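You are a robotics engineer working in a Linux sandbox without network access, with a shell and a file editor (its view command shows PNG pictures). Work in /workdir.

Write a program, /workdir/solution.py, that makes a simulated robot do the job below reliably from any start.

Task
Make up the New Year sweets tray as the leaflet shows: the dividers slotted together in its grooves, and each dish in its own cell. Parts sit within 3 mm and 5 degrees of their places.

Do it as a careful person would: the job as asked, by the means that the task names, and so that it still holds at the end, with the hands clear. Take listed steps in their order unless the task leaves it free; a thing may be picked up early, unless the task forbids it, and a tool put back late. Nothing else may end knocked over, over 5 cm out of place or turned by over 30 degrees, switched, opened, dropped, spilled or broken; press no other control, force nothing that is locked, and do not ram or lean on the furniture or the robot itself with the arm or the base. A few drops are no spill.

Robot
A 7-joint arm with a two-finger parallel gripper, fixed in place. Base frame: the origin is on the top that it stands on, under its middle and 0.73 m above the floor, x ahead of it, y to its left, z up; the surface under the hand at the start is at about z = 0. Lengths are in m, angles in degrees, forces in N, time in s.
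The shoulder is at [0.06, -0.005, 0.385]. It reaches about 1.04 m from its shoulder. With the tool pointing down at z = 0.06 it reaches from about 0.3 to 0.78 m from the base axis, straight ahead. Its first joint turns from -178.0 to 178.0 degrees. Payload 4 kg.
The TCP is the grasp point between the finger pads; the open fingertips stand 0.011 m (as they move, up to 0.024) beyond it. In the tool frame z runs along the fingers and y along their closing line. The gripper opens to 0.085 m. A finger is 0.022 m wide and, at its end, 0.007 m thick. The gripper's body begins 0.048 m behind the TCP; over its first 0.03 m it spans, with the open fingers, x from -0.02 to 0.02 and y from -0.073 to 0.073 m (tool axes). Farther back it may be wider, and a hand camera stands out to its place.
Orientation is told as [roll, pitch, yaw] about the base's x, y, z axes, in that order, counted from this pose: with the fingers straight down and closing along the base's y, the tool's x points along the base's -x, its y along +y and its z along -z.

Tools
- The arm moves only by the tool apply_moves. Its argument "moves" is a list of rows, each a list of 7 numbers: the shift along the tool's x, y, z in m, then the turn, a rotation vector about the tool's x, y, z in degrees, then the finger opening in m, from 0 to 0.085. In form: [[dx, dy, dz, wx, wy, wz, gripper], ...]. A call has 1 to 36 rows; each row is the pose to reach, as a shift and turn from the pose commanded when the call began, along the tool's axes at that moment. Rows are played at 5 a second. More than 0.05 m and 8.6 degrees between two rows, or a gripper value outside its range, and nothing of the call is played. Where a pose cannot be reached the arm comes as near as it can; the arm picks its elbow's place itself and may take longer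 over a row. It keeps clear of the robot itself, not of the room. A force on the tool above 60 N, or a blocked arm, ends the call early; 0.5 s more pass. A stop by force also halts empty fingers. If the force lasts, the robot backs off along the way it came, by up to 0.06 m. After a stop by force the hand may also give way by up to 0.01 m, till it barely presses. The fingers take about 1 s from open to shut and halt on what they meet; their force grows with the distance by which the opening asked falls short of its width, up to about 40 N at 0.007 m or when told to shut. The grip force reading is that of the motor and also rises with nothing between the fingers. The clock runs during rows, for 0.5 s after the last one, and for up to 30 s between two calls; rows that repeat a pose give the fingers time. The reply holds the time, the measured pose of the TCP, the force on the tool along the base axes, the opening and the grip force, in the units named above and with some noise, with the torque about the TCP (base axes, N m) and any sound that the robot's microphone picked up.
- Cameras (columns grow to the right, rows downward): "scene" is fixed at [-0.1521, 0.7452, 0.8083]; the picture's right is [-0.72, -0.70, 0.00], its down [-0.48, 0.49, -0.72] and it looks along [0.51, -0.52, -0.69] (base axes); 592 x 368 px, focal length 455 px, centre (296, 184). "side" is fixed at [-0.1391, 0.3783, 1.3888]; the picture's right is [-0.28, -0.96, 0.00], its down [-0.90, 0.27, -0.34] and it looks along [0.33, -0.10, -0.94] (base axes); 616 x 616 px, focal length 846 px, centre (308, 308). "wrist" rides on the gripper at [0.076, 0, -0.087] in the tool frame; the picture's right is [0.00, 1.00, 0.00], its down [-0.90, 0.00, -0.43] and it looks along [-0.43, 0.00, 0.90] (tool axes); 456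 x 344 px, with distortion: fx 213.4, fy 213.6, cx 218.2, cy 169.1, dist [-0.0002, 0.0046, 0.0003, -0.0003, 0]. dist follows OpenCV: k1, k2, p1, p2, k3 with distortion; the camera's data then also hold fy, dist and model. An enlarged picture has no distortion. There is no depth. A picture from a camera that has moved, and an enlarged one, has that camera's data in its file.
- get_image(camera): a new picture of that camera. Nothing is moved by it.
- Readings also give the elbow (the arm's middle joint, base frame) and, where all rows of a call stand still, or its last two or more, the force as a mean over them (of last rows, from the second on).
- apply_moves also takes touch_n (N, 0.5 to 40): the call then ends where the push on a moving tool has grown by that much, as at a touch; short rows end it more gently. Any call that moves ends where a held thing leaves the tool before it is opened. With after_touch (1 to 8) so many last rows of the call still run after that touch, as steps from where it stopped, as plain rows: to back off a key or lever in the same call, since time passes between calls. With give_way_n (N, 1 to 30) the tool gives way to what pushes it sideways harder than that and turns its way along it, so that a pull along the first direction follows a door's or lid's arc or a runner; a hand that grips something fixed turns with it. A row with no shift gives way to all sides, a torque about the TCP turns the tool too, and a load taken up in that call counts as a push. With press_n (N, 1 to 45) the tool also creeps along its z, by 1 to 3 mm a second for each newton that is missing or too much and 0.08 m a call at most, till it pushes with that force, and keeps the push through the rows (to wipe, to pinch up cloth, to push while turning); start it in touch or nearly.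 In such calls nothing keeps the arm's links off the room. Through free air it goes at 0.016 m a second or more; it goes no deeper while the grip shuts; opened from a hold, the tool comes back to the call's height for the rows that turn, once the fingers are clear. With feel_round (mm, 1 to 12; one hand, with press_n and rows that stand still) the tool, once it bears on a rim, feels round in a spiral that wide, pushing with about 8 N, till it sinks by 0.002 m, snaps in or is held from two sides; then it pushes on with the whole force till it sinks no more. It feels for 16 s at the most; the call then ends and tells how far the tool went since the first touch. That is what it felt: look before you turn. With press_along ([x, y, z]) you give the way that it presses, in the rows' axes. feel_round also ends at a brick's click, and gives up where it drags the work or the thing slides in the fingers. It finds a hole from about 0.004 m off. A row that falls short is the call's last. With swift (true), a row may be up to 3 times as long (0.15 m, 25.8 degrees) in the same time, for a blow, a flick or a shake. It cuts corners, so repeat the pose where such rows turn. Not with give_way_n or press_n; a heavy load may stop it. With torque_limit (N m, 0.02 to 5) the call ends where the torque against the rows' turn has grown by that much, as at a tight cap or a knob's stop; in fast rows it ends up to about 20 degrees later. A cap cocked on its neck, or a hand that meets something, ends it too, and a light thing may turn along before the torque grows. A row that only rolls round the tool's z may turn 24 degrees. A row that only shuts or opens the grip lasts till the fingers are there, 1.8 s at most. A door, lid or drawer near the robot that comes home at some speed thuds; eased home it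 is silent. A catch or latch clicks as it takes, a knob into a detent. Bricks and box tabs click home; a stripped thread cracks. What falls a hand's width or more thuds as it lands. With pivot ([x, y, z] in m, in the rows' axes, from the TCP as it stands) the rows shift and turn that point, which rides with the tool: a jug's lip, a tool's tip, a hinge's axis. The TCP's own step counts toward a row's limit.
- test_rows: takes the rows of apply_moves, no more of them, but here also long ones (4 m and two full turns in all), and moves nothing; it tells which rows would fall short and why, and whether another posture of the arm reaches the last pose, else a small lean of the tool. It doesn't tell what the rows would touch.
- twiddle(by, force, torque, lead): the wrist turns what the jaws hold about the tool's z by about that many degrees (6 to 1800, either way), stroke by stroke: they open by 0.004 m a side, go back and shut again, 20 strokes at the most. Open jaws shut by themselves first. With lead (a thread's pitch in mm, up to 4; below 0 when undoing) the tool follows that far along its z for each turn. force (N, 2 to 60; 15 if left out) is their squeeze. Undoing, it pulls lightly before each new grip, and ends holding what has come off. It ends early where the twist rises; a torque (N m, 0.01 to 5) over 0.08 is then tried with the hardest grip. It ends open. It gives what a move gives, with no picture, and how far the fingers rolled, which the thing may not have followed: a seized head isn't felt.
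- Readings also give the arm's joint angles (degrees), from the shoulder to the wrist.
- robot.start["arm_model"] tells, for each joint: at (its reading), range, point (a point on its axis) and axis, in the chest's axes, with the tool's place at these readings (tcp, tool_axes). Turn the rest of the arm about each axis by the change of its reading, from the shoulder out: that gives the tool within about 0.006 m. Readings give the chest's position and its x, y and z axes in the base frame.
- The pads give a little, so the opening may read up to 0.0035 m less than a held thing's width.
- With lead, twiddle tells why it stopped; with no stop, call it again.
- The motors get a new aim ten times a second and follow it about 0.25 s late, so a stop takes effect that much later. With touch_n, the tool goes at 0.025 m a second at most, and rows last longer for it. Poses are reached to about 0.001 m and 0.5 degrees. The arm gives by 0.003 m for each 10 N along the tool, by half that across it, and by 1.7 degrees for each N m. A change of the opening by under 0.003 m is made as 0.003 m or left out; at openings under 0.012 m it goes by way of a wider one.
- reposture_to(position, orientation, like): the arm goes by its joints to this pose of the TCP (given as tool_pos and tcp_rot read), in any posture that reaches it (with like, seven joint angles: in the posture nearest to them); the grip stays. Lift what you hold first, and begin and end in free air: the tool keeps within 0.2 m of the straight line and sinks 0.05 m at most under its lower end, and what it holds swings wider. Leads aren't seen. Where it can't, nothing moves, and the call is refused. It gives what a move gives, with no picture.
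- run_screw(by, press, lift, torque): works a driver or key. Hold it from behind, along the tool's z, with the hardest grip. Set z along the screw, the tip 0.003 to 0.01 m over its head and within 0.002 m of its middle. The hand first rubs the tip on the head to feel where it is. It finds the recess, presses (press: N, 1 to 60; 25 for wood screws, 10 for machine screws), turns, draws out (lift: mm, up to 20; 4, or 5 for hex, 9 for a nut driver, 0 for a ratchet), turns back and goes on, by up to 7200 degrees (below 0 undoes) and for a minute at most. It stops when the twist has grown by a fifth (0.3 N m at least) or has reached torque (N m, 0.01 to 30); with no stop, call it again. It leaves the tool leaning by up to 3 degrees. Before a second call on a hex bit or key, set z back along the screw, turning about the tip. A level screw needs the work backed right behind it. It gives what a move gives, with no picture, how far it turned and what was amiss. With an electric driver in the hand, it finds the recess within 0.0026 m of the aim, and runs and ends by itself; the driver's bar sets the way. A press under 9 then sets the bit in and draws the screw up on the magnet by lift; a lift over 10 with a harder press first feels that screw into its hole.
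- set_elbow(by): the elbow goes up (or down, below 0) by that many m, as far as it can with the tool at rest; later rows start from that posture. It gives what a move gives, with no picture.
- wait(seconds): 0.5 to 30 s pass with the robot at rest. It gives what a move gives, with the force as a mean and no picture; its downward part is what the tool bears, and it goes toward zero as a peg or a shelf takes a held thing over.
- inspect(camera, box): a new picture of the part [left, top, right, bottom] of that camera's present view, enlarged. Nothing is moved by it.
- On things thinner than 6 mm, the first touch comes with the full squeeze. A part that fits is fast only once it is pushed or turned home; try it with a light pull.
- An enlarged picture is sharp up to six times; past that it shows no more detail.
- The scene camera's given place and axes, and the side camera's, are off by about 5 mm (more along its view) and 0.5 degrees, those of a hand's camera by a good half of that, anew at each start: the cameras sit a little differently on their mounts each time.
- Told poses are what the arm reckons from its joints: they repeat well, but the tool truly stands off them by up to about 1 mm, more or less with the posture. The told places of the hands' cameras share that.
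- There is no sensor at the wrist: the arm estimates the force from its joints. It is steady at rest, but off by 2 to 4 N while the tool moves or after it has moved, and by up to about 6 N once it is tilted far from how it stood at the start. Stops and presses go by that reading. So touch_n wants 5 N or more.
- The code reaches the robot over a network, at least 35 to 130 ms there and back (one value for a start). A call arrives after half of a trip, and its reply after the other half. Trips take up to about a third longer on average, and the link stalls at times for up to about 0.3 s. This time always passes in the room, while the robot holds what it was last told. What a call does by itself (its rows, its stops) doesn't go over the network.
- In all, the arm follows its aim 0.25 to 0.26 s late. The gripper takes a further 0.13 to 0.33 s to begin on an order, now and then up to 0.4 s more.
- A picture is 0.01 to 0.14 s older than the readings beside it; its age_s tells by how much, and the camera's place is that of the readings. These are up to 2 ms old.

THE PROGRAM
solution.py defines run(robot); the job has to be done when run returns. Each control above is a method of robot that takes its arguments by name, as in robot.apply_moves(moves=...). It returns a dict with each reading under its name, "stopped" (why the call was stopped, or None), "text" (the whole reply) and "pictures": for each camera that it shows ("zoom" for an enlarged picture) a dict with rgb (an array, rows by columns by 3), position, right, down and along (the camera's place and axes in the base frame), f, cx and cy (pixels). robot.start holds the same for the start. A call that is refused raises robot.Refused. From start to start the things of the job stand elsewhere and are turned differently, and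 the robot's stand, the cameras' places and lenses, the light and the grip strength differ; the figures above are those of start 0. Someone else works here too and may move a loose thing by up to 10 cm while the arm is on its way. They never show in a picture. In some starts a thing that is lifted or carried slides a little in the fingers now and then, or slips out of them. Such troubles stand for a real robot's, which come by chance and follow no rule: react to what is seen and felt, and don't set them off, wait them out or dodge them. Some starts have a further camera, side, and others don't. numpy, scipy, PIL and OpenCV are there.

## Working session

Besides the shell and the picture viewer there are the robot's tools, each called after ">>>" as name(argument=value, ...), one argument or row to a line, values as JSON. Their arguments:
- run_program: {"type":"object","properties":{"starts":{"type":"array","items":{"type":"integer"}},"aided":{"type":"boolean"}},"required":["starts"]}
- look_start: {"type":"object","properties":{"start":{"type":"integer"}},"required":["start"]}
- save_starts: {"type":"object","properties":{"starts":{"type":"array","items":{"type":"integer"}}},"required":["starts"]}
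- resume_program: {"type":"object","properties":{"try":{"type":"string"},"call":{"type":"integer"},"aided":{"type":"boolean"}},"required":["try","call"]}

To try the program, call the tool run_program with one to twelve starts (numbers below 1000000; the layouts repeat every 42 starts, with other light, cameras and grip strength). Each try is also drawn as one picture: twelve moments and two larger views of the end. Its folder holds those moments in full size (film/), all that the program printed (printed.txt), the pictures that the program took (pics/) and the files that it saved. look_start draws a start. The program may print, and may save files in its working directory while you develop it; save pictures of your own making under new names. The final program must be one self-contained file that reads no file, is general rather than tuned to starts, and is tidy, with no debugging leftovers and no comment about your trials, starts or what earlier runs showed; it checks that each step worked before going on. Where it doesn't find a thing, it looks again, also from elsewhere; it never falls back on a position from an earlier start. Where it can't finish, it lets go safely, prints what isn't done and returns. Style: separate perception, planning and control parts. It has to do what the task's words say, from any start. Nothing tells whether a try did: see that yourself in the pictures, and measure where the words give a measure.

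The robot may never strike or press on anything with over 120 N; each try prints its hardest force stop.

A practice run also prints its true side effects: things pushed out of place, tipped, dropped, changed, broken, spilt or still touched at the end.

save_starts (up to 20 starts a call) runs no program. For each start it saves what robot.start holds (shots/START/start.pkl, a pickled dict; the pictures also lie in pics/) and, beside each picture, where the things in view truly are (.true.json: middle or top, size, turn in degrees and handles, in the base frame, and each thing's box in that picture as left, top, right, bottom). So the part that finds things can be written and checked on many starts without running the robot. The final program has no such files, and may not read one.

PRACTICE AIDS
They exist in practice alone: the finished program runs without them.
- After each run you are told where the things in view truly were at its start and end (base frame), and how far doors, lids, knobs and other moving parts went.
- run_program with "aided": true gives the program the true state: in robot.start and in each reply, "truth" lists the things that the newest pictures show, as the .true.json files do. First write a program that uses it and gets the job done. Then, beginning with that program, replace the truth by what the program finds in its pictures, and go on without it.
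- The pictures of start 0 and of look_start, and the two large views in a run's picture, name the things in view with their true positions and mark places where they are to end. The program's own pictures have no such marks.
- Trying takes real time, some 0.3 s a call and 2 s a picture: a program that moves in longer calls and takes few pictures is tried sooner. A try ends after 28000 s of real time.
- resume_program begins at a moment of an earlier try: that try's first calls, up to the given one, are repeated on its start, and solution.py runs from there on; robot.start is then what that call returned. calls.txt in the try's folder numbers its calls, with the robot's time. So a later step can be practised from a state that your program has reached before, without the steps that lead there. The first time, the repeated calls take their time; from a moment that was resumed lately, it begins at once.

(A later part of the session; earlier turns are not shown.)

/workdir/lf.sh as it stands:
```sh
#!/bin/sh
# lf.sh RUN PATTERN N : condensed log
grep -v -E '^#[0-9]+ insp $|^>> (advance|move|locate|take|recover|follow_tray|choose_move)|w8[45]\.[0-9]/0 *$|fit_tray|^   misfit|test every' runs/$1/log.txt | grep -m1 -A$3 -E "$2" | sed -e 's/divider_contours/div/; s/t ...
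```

>>> run_program(
  starts=[1,3,6,7,9,12,14,16,23,43],
  aided=true,
)

```text
start 1: the program ran to its end; ended at 1198 s after 693 calls; force stops 0; side effects: none; picture: runs/024_start1/film.png
truly, at the start (base frame, m): long divider middle [0.44, 0.245, 0.031], turned -90.0 degrees; short divider middle [0.37, 0.025, 0.031], turned 0.0 degrees; short divider middle [0.37, -0.035, 0.031], turned 0.0 degrees; yellow sweets dish middle [0.314, 0.658, 0.034], turned 40.0 degrees; green sweets dish middle [0.346, -0.093, 0.034], turned -95.0 degrees; white sweets dish middle [0.34, 0.44, 0.034], turned -90.0 degrees; blue sweets dish middle [0.429, 0.65, 0.034], turned -167.0 degrees; pink sweets dish middle [0.43, 0.44, 0.034], turned -90.0 degrees; purple sweets dish middle [0.34, 0.53, 0.034], turned -90.0 degrees; sweets tray leaflet middle [0.591, 0.254, 0.133], turned -90.0 degrees
truly, at the end (base frame, m): long divider middle [0.313, 0.245, 0.039], turned -90.0 degrees; short divider middle [0.313, 0.282, 0.039], turned 0.0 degrees; short divider middle [0.313, 0.207, 0.039], turned 0.0 degrees; yellow sweets dish middle [0.351, 0.32, 0.046], turned 122.0 degrees; green sweets dish middle [0.351, 0.245, 0.046], turned 103.0 degrees; white sweets dish middle [0.351, 0.17, 0.046], turned -90.0 degrees; blue sweets dish middle [0.276, 0.32, 0.046], turned 147.0 degrees; pink sweets dish middle [0.276, 0.245, 0.046], turned -86.0 degrees; purple sweets dish middle [0.276, 0.17, 0.046], turned 61.0 degrees; lacquer sweets tray middle [0.313, 0.245, 0.033], turned -90.0 degrees; sweets board middle [0.325, 0.245, 0.013], turned -90.0 degrees; sweets tray leaflet middle [0.591, 0.254, 0.133], turned -90.0 degrees
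truly, parts that move: herb spinner crank turns from 0 (shut) to 360 (open) degrees: -0 at the start, -0 to -0 on the way, -0 at the end
The dividers and the dishes are in their places.

start 3: the program ran to its end; ended at 812 s after 422 calls; force stops 0; side effects: none; picture: runs/024_start3/film.png
truly, at the start (base frame, m): long divider middle [0.44, 0.245, 0.031], turned -90.0 degrees; short divider middle [0.37, 0.025, 0.031], turned 0.0 degrees; short divider middle [0.37, -0.035, 0.031], turned 0.0 degrees; yellow sweets dish middle [0.43, 0.53, 0.034], turned -90.0 degrees; green sweets dish middle [0.357, -0.095, 0.034], turned -54.0 degrees; white sweets dish middle [0.34, 0.44, 0.034], turned -90.0 degrees; blue sweets dish middle [0.347, 0.65, 0.034], turned 80.0 degrees; pink sweets dish middle [0.416, 0.442, 0.034], turned 93.0 degrees; purple sweets dish middle [0.324, 0.547, 0.034], turned 6.0 degrees; sweets tray leaflet middle [0.593, 0.228, 0.133], turned -90.0 degrees; lacquer sweets tray middle [0.313, 0.245, 0.033], turned -90.0 degrees; sweets board middle [0.325, 0.245, 0.013], turned -90.0 degrees
truly, at the end (base frame, m): long divider middle [0.312, 0.246, 0.039], turned -90.0 degrees; short divider middle [0.312, 0.283, 0.039], turned 0.0 degrees; short divider middle [0.31, 0.192, 0.057], turned 1.0 degrees; yellow sweets dish middle [0.35, 0.322, 0.046], turned -92.0 degrees; green sweets dish middle [0.35, 0.247, 0.046], turned 76.0 degrees; white sweets dish middle [0.279, 0.246, 0.054], turned -137.0 degrees; blue sweets dish middle [0.347, 0.65, 0.034], turned 80.0 degrees; pink sweets dish middle [0.416, 0.442, 0.034], turned 93.0 degrees; purple sweets dish middle [0.324, 0.547, 0.034], turned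 6.0 degrees; lacquer sweets tray middle [0.312, 0.246, 0.033], turned -90.0 degrees; sweets board middle [0.325, 0.245, 0.013], turned -90.0 degrees; sweets tray leaflet middle [0.593, 0.228, 0.133], turned -90.0 degrees
Stopped: it caught on something. Not done: the white dish, the blue dish, the pink dish, the purple dish.

start 6: the program ran to its end; ended at 975 s after 566 calls; force stops 0; side effects: none; picture: runs/024_start6/film.png
truly, at the start (base frame, m): long divider middle [0.44, 0.345, 0.031], turned -90.0 degrees; short divider middle [0.37, 0.125, 0.031], turned 0.0 degrees; short divider middle [0.37, 0.065, 0.031], turned 0.0 degrees; yellow sweets dish middle [0.309, 0.76, 0.034], turned -29.0 degrees; green sweets dish middle [0.45, -0.021, 0.034], turned -69.0 degrees; white sweets dish middle [0.355, 0.517, 0.034], turned 85.0 degrees; blue sweets dish middle [0.448, 0.771, 0.034], turned 51.0 degrees; pink sweets dish middle [0.43, 0.54, 0.034], turned -90.0 degrees; purple sweets dish middle [0.411, 0.626, 0.034], turned -121.0 degrees; sweets tray leaflet middle [0.59, 0.345, 0.133], turned -90.0 degrees
truly, at the end (base frame, m): long divider middle [0.313, 0.345, 0.039], turned -90.0 degrees; short divider middle [0.313, 0.382, 0.039], turned 0.0 degrees; short divider middle [0.313, 0.307, 0.039], turned 0.0 degrees; yellow sweets dish middle [0.35, 0.421, 0.046], turned -30.0 degrees; green sweets dish middle [0.35, 0.345, 0.046], turned -83.0 degrees; white sweets dish middle [0.351, 0.271, 0.046], turned 78.0 degrees; blue sweets dish middle [0.275, 0.419, 0.046], turned -86.0 degrees; pink sweets dish middle [0.275, 0.344, 0.046], turned -90.0 degrees; purple sweets dish middle [0.276, 0.27, 0.046],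 turned -116.0 degrees; lacquer sweets tray middle [0.313, 0.345, 0.033], turned -90.0 degrees; sweets board middle [0.325, 0.345, 0.013], turned -90.0 degrees; sweets tray leaflet middle [0.59, 0.345, 0.133], turned -90.0 degrees
The dividers and the dishes are in their places.

start 7: the program ran to its end; ended at 1073 s after 612 calls; force stops 0; side effects: none; picture: runs/024_start7/film.png
truly, at the start (base frame, m): long divider middle [0.44, 0.195, 0.031], turned -90.0 degrees; short divider middle [0.37, -0.025, 0.031], turned 0.0 degrees; short divider middle [0.37, -0.085, 0.031], turned 0.0 degrees; yellow sweets dish middle [0.422, 0.464, 0.034], turned -104.0 degrees; green sweets dish middle [0.437, -0.161, 0.034], turned -76.0 degrees; white sweets dish middle [0.326, 0.406, 0.034], turned 96.0 degrees; blue sweets dish middle [0.418, 0.617, 0.034], turned 2.0 degrees; pink sweets dish middle [0.43, 0.39, 0.034], turned -90.0 degrees; purple sweets dish middle [0.326, 0.594, 0.034], turned -115.0 degrees; lacquer sweets tray middle [0.313, 0.195, 0.033], turned -90.0 degrees; sweets board middle [0.325, 0.195, 0.013], turned -90.0 degrees
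truly, at the end (base frame, m): long divider middle [0.313, 0.195, 0.039], turned -90.0 degrees; short divider middle [0.313, 0.232, 0.039], turned 0.0 degrees; short divider middle [0.313, 0.158, 0.039], turned 0.0 degrees; yellow sweets dish middle [0.349, 0.27, 0.046], turned -107.0 degrees; green sweets dish middle [0.351, 0.194, 0.046], turned 32.0 degrees; white sweets dish middle [0.35, 0.12, 0.046], turned -133.0 degrees; blue sweets dish middle [0.276, 0.27, 0.046], turned 89.0 degrees; pink sweets dish middle [0.276, 0.195, 0.046], turned 94.0 degrees; purple sweets dish middle [0.275, 0.12, 0.046], turned -165.0 degrees; lacquer sweets tray middle [0.313, 0.195, 0.033], turned -90.0 degrees; sweets board middle [0.325, 0.195, 0.013], turned -90.0 degrees; sweets tray leaflet middle [0.59, 0.195, 0.133], turned -90.0 degrees
truly, parts that move: herb spinner crank turns from 0 (shut) to 360 (open) degrees: -0 at the start, -0 to -0 on the way, -0 at the end
The dividers and the dishes are in their places.

start 9: the program ran to its end; ended at 523 s after 285 calls; force stops 0; side effects: sweets white is still touched; picture: runs/024_start9/film.png
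truly, at the start (base frame, m): long divider middle [0.44, 0.245, 0.031], turned -90.0 degrees; short divider middle [0.37, 0.025, 0.031], turned 0.0 degrees; short divider middle [0.37, -0.035, 0.031], turned 0.0 degrees; yellow sweets dish middle [0.45, 0.624, 0.034], turned -60.0 degrees; green sweets dish middle [0.413, -0.141, 0.034], turned -32.0 degrees; white sweets dish middle [0.306, 0.449, 0.034], turned -95.0 degrees; blue sweets dish middle [0.334, 0.674, 0.034], turned 180.0 degrees; pink sweets dish middle [0.418, 0.429, 0.034], turned -132.0 degrees; purple sweets dish middle [0.34, 0.53, 0.034], turned -90.0 degrees; sweets tray leaflet middle [0.59, 0.245, 0.133], turned -90.0 degrees; lacquer sweets tray middle [0.313, 0.245, 0.033], turned -90.0 degrees; sweets board middle [0.325, 0.245, 0.013], turned -90.0 degrees
truly, at the end (base frame, m): long divider middle [0.311, 0.246, 0.039], turned -90.0 degrees; short divider middle [0.315, 0.283, 0.055], turned -1.0 degrees; short divider middle [0.311, 0.209, 0.039], turned 0.0 degrees; yellow sweets dish middle [0.348, 0.322, 0.046], turned -60.0 degrees; green sweets dish middle [0.348, 0.246, 0.046], turned 43.0 degrees; white sweets dish middle [0.264, 0.313, 0.08], turned -87.0 degrees; blue sweets dish middle [0.334, 0.674, 0.034], turned 180.0 degrees; pink sweets dish middle [0.418, 0.429, 0.034], turned -132.0 degrees; purple sweets dish middle [0.34, 0.53, 0.034], turned -90.0 degrees; lacquer sweets tray middle [0.311, 0.246, 0.033], turned -90.0 degrees; sweets board middle [0.325, 0.245, 0.013], turned -90.0 degrees; sweets tray leaflet middle [0.59, 0.245, 0.133], turned -90.0 degrees
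Stopped: the fingers didn't get hold of it. Not done: the white dish, the blue dish, the pink dish, the purple dish.

start 12: the program ran to its end; ended at 707 s after 425 calls; force stops 0; side effects: none; picture: runs/024_start12/film.png
truly, at the start (base frame, m): long divider middle [0.44, 0.295, 0.031], turned -90.0 degrees; short divider middle [0.37, 0.075, 0.031], turned 0.0 degrees; short divider middle [0.37, 0.015, 0.031], turned 0.0 degrees; yellow sweets dish middle [0.322, 0.672, 0.034], turned -112.0 degrees; green sweets dish middle [0.43, -0.06, 0.034], turned -76.0 degrees; white sweets dish middle [0.304, 0.477, 0.034], turned -167.0 degrees; blue sweets dish middle [0.431, 0.586, 0.034], turned -80.0 degrees; pink sweets dish middle [0.39, 0.489, 0.034], turned 156.0 degrees; purple sweets dish middle [0.441, 0.661, 0.034], turned -180.0 degrees; sweets tray leaflet middle [0.59, 0.295, 0.133], turned -90.0 degrees; lacquer sweets tray middle [0.313, 0.295, 0.033], turned -90.0 degrees; sweets board middle [0.325, 0.295, 0.013], turned -90.0 degrees
truly, at the end (base frame, m): long divider middle [0.313, 0.295, 0.039], turned -90.0 degrees; short divider middle [0.313, 0.333, 0.039], turned 0.0 degrees; short divider middle [0.313, 0.257, 0.039], turned 0.0 degrees; yellow sweets dish middle [0.352, 0.371, 0.046], turned -112.0 degrees; green sweets dish middle [0.351, 0.295, 0.046], turned 88.0 degrees; white sweets dish middle [0.352, 0.221, 0.046], turned -58.0 degrees; blue sweets dish middle [0.276, 0.371, 0.046], turned -80.0 degrees; pink sweets dish middle [0.277, 0.295, 0.046], turned 156.0 degrees; purple sweets dish middle [0.275, 0.22, 0.046], turned 75.0 degrees; lacquer sweets tray middle [0.313, 0.295,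 0.033], turned -90.0 degrees; sweets board middle [0.325, 0.295, 0.013], turned -90.0 degrees; sweets tray leaflet middle [0.59, 0.295, 0.133], turned -90.0 degrees
The dividers and the dishes are in their places.

start 14: the program ran to its end; ended at 1138 s after 624 calls; force stops 0; side effects: none; picture: runs/024_start14/film.png
truly, at the start (base frame, m): long divider middle [0.44, 0.345, 0.031], turned -90.0 degrees; short divider middle [0.37, 0.125, 0.031], turned 0.0 degrees; short divider middle [0.37, 0.065, 0.031], turned 0.0 degrees; yellow sweets dish middle [0.309, 0.707, 0.034], turned -108.0 degrees; green sweets dish middle [0.418, -0.061, 0.034], turned 6.0 degrees; white sweets dish middle [0.309, 0.54, 0.034], turned -94.0 degrees; blue sweets dish middle [0.427, 0.657, 0.034], turned 110.0 degrees; pink sweets dish middle [0.398, 0.536, 0.034], turned -176.0 degrees; purple sweets dish middle [0.34, 0.63, 0.034], turned -90.0 degrees; sweets tray leaflet middle [0.59, 0.345, 0.133], turned -90.0 degrees; lacquer sweets tray middle [0.313, 0.345, 0.033], turned -90.0 degrees; sweets board middle [0.325, 0.345, 0.013], turned -90.0 degrees
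truly, at the end (base frame, m): long divider middle [0.313, 0.345, 0.039], turned -90.0 degrees; short divider middle [0.313, 0.382, 0.039], turned 0.0 degrees; short divider middle [0.313, 0.307, 0.039], turned 0.0 degrees; yellow sweets dish middle [0.35, 0.42, 0.046], turned -110.0 degrees; green sweets dish middle [0.351, 0.345, 0.046], turned 93.0 degrees; white sweets dish middle [0.351, 0.27, 0.046], turned 68.0 degrees; blue sweets dish middle [0.276, 0.418, 0.046], turned -169.0 degrees; pink sweets dish middle [0.276, 0.344, 0.046], turned -177.0 degrees; purple sweets dish middle [0.508, 0.887, 0.022], turned -102.0 degrees; herb spinner middle [0.49, 1.214, 0.158], turned -90.0 degrees
truly, parts that move: herb spinner crank turns from 0 (shut) to 360 (open) degrees: -0 at the start, -0 to -0 on the way, -0 at the end; spinner basket turns from 0 (shut) to 360 (open) degrees: -0 at the start, -0 to -0 on the way, -0 at the end
Stopped: there is no way to take it. Not done: the purple dish.

start 16: the program ran to its end; ended at 998 s after 523 calls; force stops 0; side effects: sweets pink on the floor; picture: runs/024_start16/film.png
truly, at the start (base frame, m): long divider middle [0.44, 0.145, 0.031], turned -90.0 degrees; short divider middle [0.37, -0.075, 0.031], turned 0.0 degrees; short divider middle [0.37, -0.135, 0.031], turned 0.0 degrees; yellow sweets dish middle [0.43, 0.43, 0.034], turned -90.0 degrees; green sweets dish middle [0.324, -0.267, 0.034], turned 41.0 degrees; white sweets dish middle [0.302, 0.338, 0.034], turned -43.0 degrees; blue sweets dish middle [0.439, 0.527, 0.034], turned 167.0 degrees; pink sweets dish middle [0.407, 0.325, 0.034], turned -5.0 degrees; purple sweets dish middle [0.342, 0.555, 0.034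], turned -34.0 degrees; sweets tray leaflet middle [0.59, 0.145, 0.133], turned -90.0 degrees; lacquer sweets tray middle [0.313, 0.145, 0.033], turned -90.0 degrees; sweets board middle [0.325, 0.145, 0.013], turned -90.0 degrees
truly, at the end (base frame, m): long divider middle [0.313, 0.145, 0.039], turned -90.0 degrees; short divider middle [0.313, 0.183, 0.039], turned 0.0 degrees; short divider middle [0.313, 0.108, 0.039], turned 0.0 degrees; yellow sweets dish middle [0.351, 0.219, 0.046], turned -122.0 degrees; green sweets dish middle [0.351, 0.145, 0.046], turned 74.0 degrees; white sweets dish middle [0.351, 0.07, 0.046], turned 3.0 degrees; blue sweets dish middle [0.275, 0.221, 0.046], turned -178.0 degrees; pink sweets dish middle [-2.05, -0.056, -0.702], turned 23.0 degrees; purple sweets dish middle [0.342, 0.555, 0.034], turned -34.0 degrees; sweets tray leaflet middle [0.59, 0.145, 0.133], turned -90.0 degrees; lacquer sweets tray middle [0.313, 0.145, 0.033], turned -90.0 degrees; sweets board middle [0.325, 0.145, 0.013], turned -90.0 degrees
Stopped: the pink dish wasn't found. Not done: the pink dish, the purple dish.

start 23: the program ran to its end; ended at 1086 s after 597 calls; force stops 0; side effects: none; picture: runs/024_start23/film.png
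truly, at the start (base frame, m): long divider middle [0.44, 0.145, 0.031], turned -90.0 degrees; short divider middle [0.37, -0.075, 0.031], turned 0.0 degrees; short divider middle [0.37, -0.135, 0.031], turned 0.0 degrees; yellow sweets dish middle [0.327, 0.529, 0.034], turned -65.0 degrees; green sweets dish middle [0.449, -0.267, 0.034], turned 87.0 degrees; white sweets dish middle [0.34, 0.34, 0.034], turned -90.0 degrees; blue sweets dish middle [0.447, 0.505, 0.034], turned 50.0 degrees; pink sweets dish middle [0.43, 0.34, 0.034], turned -90.0 degrees; purple sweets dish middle [0.34, 0.43, 0.034], turned -90.0 degrees; lacquer sweets tray middle [0.313, 0.145, 0.033], turned -90.0 degrees; sweets board middle [0.325, 0.145, 0.013], turned -90.0 degrees
truly, at the end (base frame, m): long divider middle [0.313, 0.144, 0.039], turned -90.0 degrees; short divider middle [0.313, 0.182, 0.039], turned 0.0 degrees; short divider middle [0.313, 0.107, 0.039], turned 0.0 degrees; yellow sweets dish middle [0.352, 0.218, 0.046], turned 49.0 degrees; green sweets dish middle [0.351, 0.145, 0.046], turned 114.0 degrees; white sweets dish middle [0.351, 0.07, 0.046], turned -89.0 degrees; blue sweets dish middle [0.276, 0.222, 0.046], turned 46.0 degrees; pink sweets dish middle [0.276, 0.146, 0.046], turned -75.0 degrees; purple sweets dish middle [0.276, 0.07, 0.046], turned 56.0 degrees; lacquer sweets tray middle [0.313, 0.145, 0.033], turned -90.0 degrees; sweets board middle [0.325, 0.145, 0.013], turned -90.0 degrees; sweets tray leaflet middle [0.59, 0.145, 0.133], turned -90.0 degrees
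truly, parts that move: herb spinner crank turns from 0 (shut) to 360 (open) degrees: -0 at the start, -0 to -0 on the way, -0 at the end
The dividers and the dishes are in their places.

start 43: the program ran to its end; ended at 367 s after 192 calls; force stops 0; side effects: none; picture: runs/024_start43/film.png
truly, at the start (base frame, m): long divider middle [0.44, 0.245, 0.031], turned -90.0 degrees; short divider middle [0.37, 0.025, 0.031], turned 0.0 degrees; short divider middle [0.37, -0.035, 0.031], turned 0.0 degrees; yellow sweets dish middle [0.314, 0.658, 0.034], turned 40.0 degrees; green sweets dish middle [0.346, -0.093, 0.034], turned -95.0 degrees; white sweets dish middle [0.34, 0.44, 0.034], turned -90.0 degrees; blue sweets dish middle [0.429, 0.65, 0.034], turned -167.0 degrees; pink sweets dish middle [0.43, 0.44, 0.034], turned -90.0 degrees; purple sweets dish middle [0.34, 0.53, 0.034], turned -90.0 degrees; sweets tray leaflet middle [0.591, 0.254, 0.133], turned -90.0 degrees; lacquer sweets tray middle [0.313, 0.245, 0.033], turned -90.0 degrees; sweets board middle [0.325, 0.245, 0.013], turned -90.0 degrees
truly, at the end (base frame, m): long divider middle [0.313, 0.245, 0.039], turned -90.0 degrees; short divider middle [0.314, 0.282, 0.039], turned 0.0 degrees; short divider middle [0.314, 0.208, 0.039], turned 0.0 degrees; yellow sweets dish middle [0.291, 0.506, 0.039], turned -91.0 degrees; green sweets dish middle [0.346, -0.093, 0.034], turned -95.0 degrees; white sweets dish middle [0.344, 0.445, 0.034], turned -93.0 degrees; blue sweets dish middle [0.429, 0.65, 0.034], turned -167.0 degrees; pink sweets dish middle [0.43, 0.44, 0.034], turned -90.0 degrees; purple sweets dish middle [0.341, 0.531, 0.034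], turned -93.0 degrees; lacquer sweets tray middle [0.313, 0.245, 0.033], turned -90.0 degrees; sweets board middle [0.325, 0.245, 0.013], turned -90.0 degrees; sweets tray leaflet middle [0.591, 0.254, 0.133], turned -90.0 degrees
Stopped: it isn't where it was. Not done: the yellow dish, the green dish, the white dish, the blue dish, the pink dish, the purple dish.
```

```bash
cd /workdir; cat > ev2.py <<'E'
"""per drop: what was seen, what happened"""
import sys,glob,re
for d in sorted(glob.glob(f'runs/{sys.argv[1]}*'),key=lambda d:int(d.split('start')[1])):
    L=open(d+'/log.txt').read().split('\n'); out=[]; on=False; name=None; tr={}
    for l in L:
        for m in re.finditer(r'(\w+)(\[-?\d+,-?\d+,-?\d+\])y(-?\d+)(t\d+)?',l): tr[m[1]]=m[2]+(m[4] or '')
        m=re.match(r'DROP (\w+)',l)
        if m: name=m[1]; on=True; out.append([name,None]); continue
        if l.startswith('>> place') or l.startswith('>> check_all'): on=False
        if not on: continue
        o=out[-1]; key={'0':'long','1':'short','2':'short'}.get(name,name[:5])
        m=re.match(r'   spot (\w+) (c[\d.]+)? ?(.*)',l)
        if m and m[1]==name:
            if o[1] is None: o[1]=tr.get(key)
            e=re.search(r't([\d.]+)@.*err\[(.*)\] true y\S+ t(\d+)',m[3])
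            o.append('-' if not m[2] else f"{m[2][2:]}" + (f"/{max(abs(float(x)) for x in e[2].split()):.0f}mm/{float(e[1]):.0f}v{e[3]}" if e else ''))
        m=re.match(r'>> (survey|let_go|stand_in_rack|lay_across_tray|drag|search_\w+|put_back|nudge)',l)
        if m: o.append(m[1][:5].upper())
        if l.startswith('!!') and len(o)>2: o.append('"'+l[11:28]+'"')
    print(d[5:])
    for o in out: print('   ',' '.join(map(str,o))[:int(sys.argv[2]) if len(sys.argv)>2 else 300])
E
python3 ev2.py 024 260
```

```text
024_start1
    yellow [347,308,51]t89 .99/1mm/90v89 "it slipped out of" .99/1mm/90v89 "it slipped out of" .99/1mm/90v89 "it didn't come up" PUT_B LET_G .98/1mm/90v89 LET_G .99/0mm/90v89 LET_G .76/0mm/0v0 LET_G .76/0mm/0v0
    green [422,109,40]t89 - SURVE .47/35mm/20v89 .92/0mm/90v89 LET_G .98/1mm/90v89 LET_G .73/1mm/0v0 LET_G .75/1mm/0v0
    blue [339,466,40]t89 - SURVE .92/0mm/90v89 .95/0mm/90v89 LET_G .70/0mm/0v0 LET_G .64/1mm/0v0
    pink [326,314,90] .61/1mm/1v0 LET_G .60/1mm/0v0
    purple [392,530,40]t89 - SURVE .92/3mm/90v89 .99/0mm/90v89 LET_G .95/1mm/90v89 LET_G .73/1mm/0v0 LET_G .77/1mm/0v0
024_start3
    yellow [373,401,34] - SURVE .62/6mm/15v0 .76/2mm/0v0 "the fingers met s" .75/1mm/0v0 LET_G .76/1mm/0v0
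    green [358,157,52]t89 - SURVE .78/6mm/159v89 .97/1mm/90v89 LET_G .99/1mm/90v89 LET_G .76/1mm/0v0 LET_G .73/1mm/0v0
    white [263,237,51]t89 - SURVE .89/6mm/108v89 .90/1mm/90v89 "the fingers didn'" .78/1mm/40v39 "it didn't come up" PUT_B LET_G .68/1mm/32v32 "it caught on some" PUT_B LET_G .69/2mm/32v32 "it caught on some" PUT_B LET_G .71/1mm/32v32 "it caught on some" PUT_B LET
024_start6
    yellow [230,518,34] .77/0mm/0v0 LET_G .76/0mm/0v0
    green [350,268,51]t89 .84/1mm/90v89 LET_G .93/0mm/90v89 LET_G "the way was block" .76/1mm/0v0 LET_G .74/0mm/0v0
    white [342,338,90] .78/1mm/0v0 LET_G .72/0mm/0v0
    blue [209,569,40]t89 .86/8mm/91v89 "it isn't where it" .88/0mm/90v89 LET_G .63/0mm/0v0 LET_G .62/1mm/0v0
    purple [315,375,84]t59 .81/1mm/60v59 LET_G .73/0mm/0v0 LET_G .77/0mm/0v0
024_start7
    green [376,159,76] - SURVE .75/2mm/7v0 .71/0mm/0v0 LET_G .69/0mm/0v0
    white [358,451,40]t89 - SURVE .93/1mm/90v89 .98/1mm/90v89 LET_G .77/0mm/0v0 LET_G .70/0mm/0v0
    blue [208,526,40]t89 - SURVE .91/8mm/87v89 .98/0mm/90v89 LET_G .65/0mm/0v0 LET_G .66/0mm/0v0
    pink [409,380,34]t180 - SURVE .40/21mm/8v180 .77/1mm/177v180 LET_G .78/0mm/90v89 LET_G .68/0mm/0v0 LET_G .64/0mm/0v0
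    purple [306,238,82]t68 .85/3mm/72v68 LET_G .77/0mm/0v0
024_start9
    white [279,316,51]t89 - SURVE .91/16mm/98v89 .96/1mm/90v89 "it didn't come up" PUT_B LET_G .91/1mm/90v89 "it didn't come up" PUT_B LET_G .91/1mm/90v89 "it slipped out of" .97/1mm/90v89 "it slipped out of" .98/1mm/90v89 "the fingers didn'"
024_start12
    green [353,111,40]t89 - SURVE .97/1mm/90v89 .98/0mm/90v89 LET_G .72/0mm/0v0 LET_G "the way was block" .62/1mm/0v0
    white [356,225,54]t42 .76/2mm/42v42 LET_G .70/0mm/0v0
024_start14
    yellow [349,416,46] .68/1mm/0v0 LET_G .75/1mm/0v0
    green [344,346,52]t89 .87/0mm/90v89 LET_G .95/1mm/90v89 "it slipped out of" .75/0mm/0v0 LET_G .74/1mm/0v0
    white [268,415,51]t89 - SURVE .91/1mm/90v89 .90/1mm/90v89 "it slipped out of" .97/1mm/90v89 LET_G .98/1mm/90v89 LET_G .77/1mm/0v0 LET_G .74/1mm/0v0
    blue [289,505,34]t180 .91/5mm/170v180 "it isn't where it" .93/2mm/179v180 "it isn't where it" .94/2mm/179v180 LET_G .95/1mm/90v89 LET_G .62/1mm/0v0 LET_G .60/1mm/0v0
    purple [292,765,40]t90 - SURVE .72/76mm/0v90 .00/82mm/179v90 "it slipped out of" .00/2mm/180v180 "it slipped out of" - SURVE .38/6mm/0v180 .00/1mm/180v180 "there is no way t" .00/2mm/179v180 "there is no way t" .00/1mm/180v180 "there is no way t"
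024_start16
    yellow [416,340,78] - SURVE .75/7mm/11v0 .49/43mm/7v0 "the way was block" .56/1mm/90v89 LET_G .75/1mm/0v0 LET_G .76/1mm/0v0
    green [357,158,52]t89 .92/1mm/90v89 LET_G .98/0mm/90v89 LET_G .72/1mm/0v0 LET_G .71/1mm/0v0
    white [120,327,28]t89 - SURVE .42/1mm/14v89 .97/1mm/90v89 LET_G "the way was block" .75/0mm/0v0 LET_G .75/1mm/0v0
    blue [284,226,46] - SURVE .58/1mm/0v0 .72/0mm/0v0 LET_G .64/0mm/0v0
    pink [-2050,-56,-702]t89 - SURVE - "the pink dish was" SURVE - "the pink dish was" SURVE - "the pink dish was" SURVE - "the pink dish was" SURVE - "the pink dish was"
024_start23
    yellow [436,423,34]t180 - SURVE .55/8mm/3v180 .96/1mm/179v180 LET_G .94/0mm/90v89 LET_G .72/0mm/0v0 LET_G .72/0mm/0v0
    green [357,157,51]t89 .91/1mm/90v89 LET_G .96/0mm/90v89 LET_G .69/0mm/0v0 LET_G .72/1mm/0v0
    white [347,195,90] - SURVE .62/1mm/2v0 .70/0mm/0v0 LET_G .71/0mm/0v0
    blue [276,222,46] .68/0mm/0v0
    purple [270,59,51]t89 .96/1mm/90v89 "it slipped out of" .97/1mm/90v89 LET_G .81/1mm/90v89 LET_G .67/0mm/0v0 LET_G .70/0mm/0v0
024_start43
    yellow [291,506,39]t89 .53/46mm/40v0 "it isn't where it" .49/50mm/9v0 "it isn't where it" .48/51mm/16v0 "it isn't where it" .48/50mm/13v0 "it isn't where it" .46/43mm/0v0 "it isn't where it"
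```

```bash
cd /workdir && ./lf.sh 024_start9 'DROP white' 60 210| grep -v -E 'insp|spot (yel|gre|blu|pin|pur)' | cut -c1-200 | sed -n '8,50p'; echo ====; ./lf.sh 024_start3 'DROP white' 45 | grep -v -E 'insp|spot (yel|gre|blu|pin|pur)' | sed -n '8,40p'
```

```text
   spot white c0.91 [278.6 315.1 66.5] y-178.86 t97.5@2 err[-0.4 -0.9 15.5] true y-89 t89
   spot white c0.96 [278.4 316.2 52.0] y-89.22 t90.0@-179 err[-0.6 0.2 1.0] true y-89 t89
   offset white 173.07
>> pick white
#217 t389 n11 [276.8 316.3 103.9] [0.1,-0.1,-179.6] F[0,0,2] w60.5/0  
   fit pick white share 0.65 d[0.4 -0.4 0.0] [278.9 315.8 52.0] y-89.22 t90.0@-179 err[-0.1 -0.2 1.0] true y-89 t89
#219 t391 n8T [277.6 315.8 71.9] [0.4,0.0,-179.1] F[-2,0,9] w61.2/2  
#220 t393 n3 [277.8 313.8 73.8] [0.8,0.0,-179.3] F[0,-4,11] w54.2/24  short[312,283,39]y0t1 short[312,208,39]y0 white[279,314,51]y-88t89
#221 t395 n5 [277.7 315.2 119.4] [0.2,0.1,-179.3] F[-1,0,-2] w53.8/22  short[312,283,39]y0 white[279,315,96]y-89t89
!! SETBACK it didn't come up
>> put_back
#222 t396 n4 [278.1 313.9 123.8] [0.7,0.1,-179.2] F[-1,-1,0] w53.8/22  white[279,314,101]y-89t89
#223 t399 n14T [277.7 313.7 74.6] [0.7,0.1,-179.2] F[0,-1,3] w53.8/22  white[279,314,51]y-89t89
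>> let_go
#224 t401 n3 [277.9 313.9 73.4] [0.7,0.1,-179.2] F[0,0,1] w63.2/0  long[312,245,39]y-90 white[278,316,51]y-89t89
#225 t402 n5 [278.1 314.2 108.7] [0.7,0.1,-179.2] F[-1,1,0] w63.2/0  
#226 t404 n5 [277.7 314.7 143.6] [0.7,0.1,-179.2] F[-1,-1,-1] w63.2/0  
   spot white c0.91 [278.0 315.8 52.0] y-88.52 t90.0@-179 err[-0.0 -0.2 1.0] true y-89 t89
   offset white 172.88
>> pick white
#235 t424 n23 [276.7 315.6 103.9] [-0.2,-0.3,-178.4] F[-1,0,1] w60.1/0  
   fit pick white share 0.68 d[0.6 -0.2 0.0] [278.6 315.6 52.0] y-88.52 t90.0@-179 err[0.6 -0.4 1.0] true y-89 t89
#237 t426 n8T [277.6 315.3 72.1] [0.3,-0.1,-178.9] F[-1,1,8] w60.8/2  
#238 t428 n3 [277.8 314.1 73.9] [0.5,-0.1,-178.5] F[0,-3,12] w54.2/23  short[312,283,39]y0t1 short[312,208,39]y0 white[279,314,51]y-88t89
#239 t430 n5 [277.0 315.7 119.1] [-0.1,0.0,-178.4] F[1,0,-3] w53.8/22  short[312,283,39]y0 white[278,316,96]y-88t89
!! SETBACK it didn't come up
>> put_back
#240 t431 n4 [277.8 313.4 123.9] [0.4,-0.1,-178.9] F[0,1,0] w53.8/22  white[278,314,101]y-89t89
#241 t434 n14T [278.0 313.5 74.4] [0.6,-0.3,-178.5] F[-1,0,2] w53.8/22  white[278,314,51]y-88t89
>> let_go
#242 t436 n3 [278.1 313.5 74.4] [0.5,-0.3,-178.5] F[0,0,0] w62.0/0  white[279,314,52]y-88t89
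#243 t437 n5 [278.0 313.3 108.9] [0.5,-0.2,-178.5] F[0,-1,-2] w62.0/0  
#244 t439 n5 [278.5 314.6 143.8] [0.5,-0.2,-178.5] F[-1,0,-3] w62.0/0  
====
   spot white c0.89 [257.5 237.6 52.9] y-179.79 t107.7@-0 err[-5.5 0.6 1.9] true y-92 t89
   spot white c0.90 [263.7 238.1 52.0] y90.28 t90.0@-180 err[0.7 1.1 1.0] true y-92 t89
   offset white 128.71
>> pick white
#331 t632 n23 [263.8 238.6 97.0] [0.3,0.0,-179.8] F[0,0,2] w70.4/0  
   fit pick white share 0.65 d[0.6 -0.3 0.0] [264.2 237.9 52.0] y90.28 t90.0@-180 err[1.2 0.9 1.0] true y-92 t89
#333 t634 n8T [264.3 238.2 64.3] [-0.5,-0.1,-179.8] F[-1,-2,6] w70.7/1  short[313,283,39]y0 short[313,207,39]y0
#334 t640 n3 [264.5 236.2 66.0] [0.2,-0.1,179.6] F[0,-5,14] w60.0/31  short[313,207,39]y0t2 white[264,238,51]y-92t89
!! SETBACK the fingers didn't get hold of it
#335 t642 n5 [264.1 237.3 96.0] [0.1,-0.2,179.7] F[-3,-4,-2] w59.7/31  long[311,246,39]y-90 short[311,283,39]y0 short[312,209,65]y0t4 yello[350,322,46]y-92 green[349,247,46]y7
#336 t644 n9 [264.0 238.4 164.9] [-0.2,0.1,135.4] F[0,0,0] w85.2/0  short[312,195,57]y0t90 white[279,243,54]y-139t39 lacqu[312,246,33]y-90
   spot white c0.78 [279.5 244.3 54.4] y-0.22 t39.6@-179 err[0.5 1.3 0.4] true y-139 t39
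   offset white 111.27
>> pick white
#344 t659 n22 [242.1 244.4 123.6] [18.2,31.7,-152.6] F[1,-1,1] w70.4/0  
#345 t662 n9 [234.8 245.5 95.5] [-14.3,47.8,158.5] F[-1,1,3] w70.4/0  
   fit pick white share 1.00 d[-0.7 -0.1 0.0] [278.7 244.2 54.4] y-0.22 t39.6@-179 err[-0.3 1.2 0.4] true y-139 t39
#347 t664 n8T [260.8 244.1 74.2] [-13.9,47.9,158.7] F[-3,1,6] w72.1/1  long[312,246,39]y-90t1 short[312,198,61]y0t60 white[279,245,54]y-139t38
```

```bash
cd /workdir && for a in "1 yellow" "14 green" "14 white" "23 purple" "6 green" "16 green" "23 green" "3 green"; do set -- $a; echo "== $a"; ./lf.sh 024_start$1 "DROP $2" 70 200 | grep -v insp | grep -m1 -A5 '   fit pick' | cut -c1-150 | grep -v -E '^>>|spot'; done; ./lf.sh 024_start14 'DROP purple' 70 200 | grep -v -E 'insp|spot (yel|gre|blu|pin|whi)' | sed -n '3,32p' | cut -c1-170
```

```text
== 1 yellow
   fit pick yellow share 0.71 d[-0.5 -0.2 0.0] [347.5 307.8 52.0] y0.98 t90.0@-89 err[0.5 -0.2 1.0] true y2 t89
#142 t264 n8T [346.7 305.2 76.2] [0.2,0.0,-89.2] F[0,0,0] w70.5/0  
#143 t266 n3 [347.6 305.8 76.8] [0.2,0.0,-89.1] F[0,-1,3] w53.3/37  
#144 t268 n5 [347.1 305.1 110.6] [0.2,0.0,-89.2] F[0,0,-1] w37.2/0 row 3: the held thing left the tool;  yello[347,307,51]y1t89
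!! SETBACK it slipped out of the fingers
#145 t269 n5 [347.1 305.0 145.4] [0.2,0.0,-89.1] F[0,0,-1] w46.0/0  
== 14 green
   fit pick green share 0.54 d[-0.1 -0.3 0.0] [343.8 345.7 52.0] y-0.09 t90.0@90 err[-0.2 -0.3 0.0] true y1 t89
#221 t398 n9T [344.2 348.2 76.1] [0.2,-0.1,-90.0] F[1,-1,0] w70.5/0  
#222 t400 n3 [344.3 348.2 76.3] [0.2,-0.1,-90.0] F[1,0,0] w53.7/26  green[345,346,52]y1t89
#223 t401 n5 [344.1 348.1 126.1] [0.2,-0.1,-90.0] F[2,-2,0] w53.7/26  green[345,346,101]y1t89
#224 t404 n13 [432.5 -33.5 119.1] [0.2,-0.2,-115.5] F[1,-2,0] w53.2/27  green[432,-36,94]y-24t89
== 14 white
   fit pick white share 0.64 d[0.2 0.3 0.0] [267.8 414.3 52.0] y-85.22 t90.0@-175 err[-0.2 -0.7 1.0] true y-85 t89
#314 t572 n8T [265.2 414.2 75.6] [0.3,0.1,-175.0] F[0,-2,2] w70.5/0  
#315 t574 n3 [265.5 413.9 77.0] [-0.1,-0.2,-175.0] F[2,0,4] w52.9/24  
#316 t575 n5 [266.0 414.0 103.8] [-0.2,-0.2,-175.0] F[3,-1,0] w44.8/0 row 3: the held thing left the tool;  white[268,417,52]y-85t89
!! SETBACK it slipped out of the fingers
#317 t576 n5 [265.9 414.0 139.4] [-0.1,-0.2,-175.0] F[1,-2,0] w44.8/0  
== 23 purple
   fit pick purple share 0.61 d[0.4 -0.2 0.0] [269.5 59.2 52.0] y0.92 t90.0@-89 err[-0.5 0.2 1.0] true y0 t89
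#454 t877 n9T [269.0 62.6 74.9] [0.2,-15.1,-89.2] F[1,1,1] w70.0/0  
#455 t879 n3 [268.7 63.0 76.9] [0.0,-15.1,-89.0] F[0,0,5] w53.2/31  purpl[269,59,51]y0t89
#456 t880 n5 [269.5 63.3 106.0] [0.1,-15.0,-89.0] F[1,1,0] w46.5/0 row 3: the held thing left the tool;  purpl[279,59,52]y-1t89
!! SETBACK it slipped out of the fingers
#457 t882 n5 [269.2 72.2 140.0] [0.1,-15.0,-89.0] F[2,1,-1] w46.5/0  purpl[280,59,52]y-2t89
== 6 green
   fit pick green share 0.65 d[0.1 -0.0 0.0] [350.5 268.3 52.0] y46.92 t90.0@137 err[0.5 0.3 1.0] true y43 t89
#205 t370 n9T [348.4 269.9 76.1] [-0.3,-0.2,-43.1] F[0,0,1] w70.3/0  
#206 t373 n3 [348.4 269.7 76.2] [-0.1,0.3,-43.0] F[-1,0,1] w53.6/42  green[350,268,51]y44t89
#207 t374 n5 [348.8 270.6 126.3] [-0.1,0.3,-43.1] F[-3,1,-2] w53.6/44  green[351,269,101]y44t89
#208 t378 n15 [432.4 -34.0 119.4] [0.1,0.1,-115.7] F[0,0,0] w53.6/42  green[431,-37,95]y-28t89
== 16 green
   fit pick green share 0.50 d[-0.5 0.9 0.0] [357.3 158.9 52.0] y0.32 t90.0@90 err[0.3 0.9 0.0] true y180 t89
#236 t447 n8T [356.5 161.6 75.8] [0.1,0.1,-89.7] F[-1,-3,2] w70.4/0  
#237 t449 n3 [356.5 161.7 75.9] [0.1,0.1,-89.7] F[-1,-3,2] w54.0/19  green[356,158,51]y-180t89
#238 t450 n5 [357.1 161.5 126.3] [0.2,0.1,-89.7] F[-1,-1,0] w54.0/19  short[314,183,39]y0 green[356,158,102]y-180t90
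#239 t454 n15 [219.0 444.4 118.8] [0.0,-0.2,-179.2] F[0,1,-1] w54.0/19  green[215,443,94]y91t90
== 23 green
   fit pick green share 0.53 d[0.1 1.1 0.0] [357.0 158.1 52.0] y-1.62 t90.0@88 err[0.0 1.1 1.0] true y178 t89
#254 t503 n8T [357.6 159.9 75.6] [-0.2,-0.1,-91.6] F[2,0,2] w70.5/0  
#255 t506 n3 [357.3 159.7 75.9] [0.1,0.2,-91.6] F[2,0,2] w53.5/31  green[357,157,52]y178t89
#256 t507 n5 [357.0 160.2 126.0] [0.0,-0.2,-91.5] F[2,2,-1] w53.5/31  green[357,158,102]y178t90
#257 t511 n15 [218.5 396.0 118.4] [0.0,0.0,178.5] F[2,1,0] w53.5/31  green[216,396,94]y88t90
== 3 green
   fit pick green share 0.50 d[0.2 -0.1 0.0] [358.8 158.3 52.0] y-0.49 t90.0@-90 err[0.8 1.3 0.0] true y-1 t89
#231 t438 n8T [358.7 155.7 76.0] [-0.2,0.1,-90.5] F[0,-2,2] w70.4/0  
#232 t440 n3 [358.7 155.8 76.3] [-0.2,0.1,-90.5] F[0,-1,2] w53.2/30  
#233 t442 n5 [359.5 155.9 126.6] [-0.1,0.1,-90.5] F[-1,-2,0] w53.2/30  green[359,158,102]y-1t89
#234 t446 n18 [218.2 456.4 118.0] [0.0,0.0,1.1] F[-1,-1,1] w53.2/30  green[216,455,94]y91t89
#537 t986 n5 [289.2 388.4 165.0] [-3.2,4.5,-133.7] F[0,0,-1] w45.9/0  
!! SETBACK it slipped out of the fingers
#538 t988 n5 [288.3 385.4 200.2] [-3.2,4.6,-133.8] F[2,-1,-1] w45.9/0  
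   spot purple  None
>> survey
   spot purple c0.72 [299.3 840.6 22.0] y0.00 t0.0@0 err[7.3 75.6 -18.0] true y151 t90
   spot purple c1.00 [297.1 846.8 21.0] y-180.00 t179.1@179 err[5.1 81.8 -19.0] true y151 t90
   offset purple 578.57
>> pick purple
#562 t1035 n20 [274.5 823.7 52.5] [-0.5,44.5,-135.4] F[2,5,-3] w69.9/0  
   fit pick purple share 0.74 d[-0.3 -0.1 0.0] [296.9 846.7 21.0] y-180.00 t179.1@179 err[4.9 81.7 -19.0] true y151 t90
#564 t1038 n8T [292.0 841.0 27.2] [-1.2,44.4,-135.9] F[3,4,-1] w69.9/0  
#565 t1040 n3 [291.7 841.2 27.7] [-1.2,44.4,-135.9] F[3,3,-1] w55.6/28  purpl[298,847,22]y-115t180
#566 t1041 n5 [291.9 841.7 77.3] [-1.2,44.4,-135.9] F[3,3,-2] w55.6/29  purpl[298,848,72]y-115t180
#567 t1043 n23 [286.3 821.7 126.6] [10.5,42.6,-121.5] F[4,3,-2] w45.9/0 row 4: the held thing left the tool;  purpl[269,868,22]y-125t180
!! SETBACK it slipped out of the fingers
#568 t1044 n5 [268.4 805.5 152.1] [10.5,42.6,-121.6] F[1,4,-2] w45.9/0  
#569 t1047 n0 [268.7 805.6 152.1] [10.5,42.6,-121.6] F[2,3,-2] w45.9/0  
   spot purple c1.00 [268.4 868.0 19.7] y-180.00 t179.5@-54 err[-0.6 0.0 -2.3] true y-125 t180
   offset purple 599.26
>> pick purple
#578 t1066 n23 [269.1 831.3 110.1] [-9.4,41.8,-104.6] F[3,2,0] w69.9/0  
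#579 t1067 n5 [268.2 836.2 52.0] [0.2,44.7,-89.9] F[0,2,0] w69.9/0  
   fit pick purple share 0.67 d[-0.4 -0.5 0.0] [268.0 867.5 19.7] y-180.00 t179.5@-54 err[-1.0 -0.5 -2.3] true y-125 t180
#581 t1070 n8T [267.9 860.8 26.5] [0.2,44.7,-90.0] F[2,2,-1] w69.9/0  
#582 t1072 n3 [268.1 860.7 26.5] [0.3,44.7,-90.0] F[2,2,-1] w54.8/33  
#583 t1073 n5 [267.6 860.8 76.9] [0.2,44.6,-90.0] F[2,2,-2] w54.8/33  purpl[268,868,72]y-125t180
#584 t1076 n25 [248.8 756.2 145.4] [30.1,17.0,-53.2] F[2,2,-1] w44.0/0 row 11: the held thing left the tool;  heard: thud purpl[501,887,24]y-98t177
!! SETBACK it slipped out of the fingers
#585 t1077 n5 [239.8 738.3 174.4] [30.1,17.0,-53.3] F[3,3,-1] w46.7/0  purpl[508,887,22]y-102t180
```

```bash
cd /workdir && grep -h -B1 'way was blocked' runs/02[34]_*/log.txt | grep -v -E '^--|SETBACK' | cut -c1-330;  ./lf.sh 024_start16 'DROP yellow' 24 200 | grep -v -E 'insp|spot (pur|gre|blu|whi)' | cut -c1-170; cat t32.py | head -30
```

```text
#357 t642 n19 [212.1 408.2 133.3] [-5.9,5.1,146.0] F[0,-1,1] w85.1/0  out of reach, approached as far as the arm can: row 15 (row 15: joint 6, 7 at its end (1 is at the shoulder); short by 0.005 m and 5.0 degrees) 
#214 t398 n15 [351.0 294.7 142.2] [0.3,0.3,-69.2] F[-2,0,0] w85.1/0  out of reach, approached as far as the arm can: row 10 (row 10: joint 7 at its end (1 is at the shoulder); short by 0.004 m and 5.0 degrees) 
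#158 t303 n23 [409.4 381.3 103.0] [-0.9,-4.7,-88.1] F[6,9,19] w74.0/11  yello[429,368,69]y-61t30 pink[414,331,41]y4t30
#349 t655 n24 [228.0 395.6 146.5] [0.1,0.1,-166.4] F[-1,-1,2] w85.2/0  out of reach, approached as far as the arm can: row 21 (row 21: the arm would meet the robot's body; short by 0.0 m and 7.0 degrees) 
#238 t438 n24 [432.7 -36.1 148.1] [0.0,-0.1,101.8] F[-1,0,0] w85.3/0  out of reach, approached as far as the arm can: row 21 (row 21: joint 6, 7 at its end (1 is at the shoulder); short by 0.0 m and 5.0 degrees) 
DROP yellow
#130 t242 n2 [374.4 266.6 165.1] [6.1,31.8,-118.0] F[0,0,1] w67.2/0  
#131 t244 n5 [374.5 266.6 165.1] [6.1,31.8,-118.0] F[0,0,1] w46.0/0  
!! SETBACK it slipped out of the fingers
#132 t246 n5 [362.0 251.6 194.2] [6.2,31.8,-118.0] F[-1,0,-1] w46.0/0  
#133 t248 n4 [361.6 251.4 292.9] [6.3,31.7,-118.0] F[-2,1,0] w46.0/0  
#134 t254 n0 [403.4 124.1 293.0] [0.0,0.0,0.0] F[-1,0,1] w46.0/0  
   spot yellow  None
>> survey
   spot pink  None
   spot yellow c0.75 [419.4 338.0 71.2] y0.37 t10.9@113 err[3.4 -2.0 -6.8] true y-86 t0
"""re-run all close dish spots of a run; print certainty, errors"""
from lib import *
import json
for d in sorted(glob.glob(f'runs/{sys.argv[1]}*')):
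    r=Run(d.split('/')[-1]); out=[]; t0=time.time()
    T0={t['name']:t for n in range(30) for t in r.truth(n)}
    tray=Body.standing(T0['lacquer sweets tray']['centre'],0,(*TRAY_SIZE,.042)); board=Body.standing(level(tray.centre+(.012,0,0),.006),0,(*BOARD_SIZE,.012))
    sc=Scene(tray,board)
    for f in r.fits:
        if f[0]=='spot' and len(f[1])==2 and f[2]:
            (c,old),=f[2].items(); views=[r.view(n) for n in f[1]]
            F=list(dish_findings(views,c,Plan.near(old.centre,.03),sc.support,None))
            cert,x=max(F,key=lambda f:f[0]); x=settled(views,x,c,sc.support)
            t=[t for n in f[1] for t in r.truth(n) if t['name'].startswith(c)]
            if not t: continue
            t=t[-1]; e=np.linalg.norm(x.centre-t['centre'])*1e3
            if cert<.6 or e>2 or abs(x.tilt-t['tilt'])>5 or len(F)>3: out.append('%s#%d c%.2f n%d e%.1f t%.0f/%d'%(c,f[1][0],cert,len(F),e,x.tilt,t['tilt']))
    print(r.name,'%.0fs'%(time.time()-t0),'; '.join(out))
```

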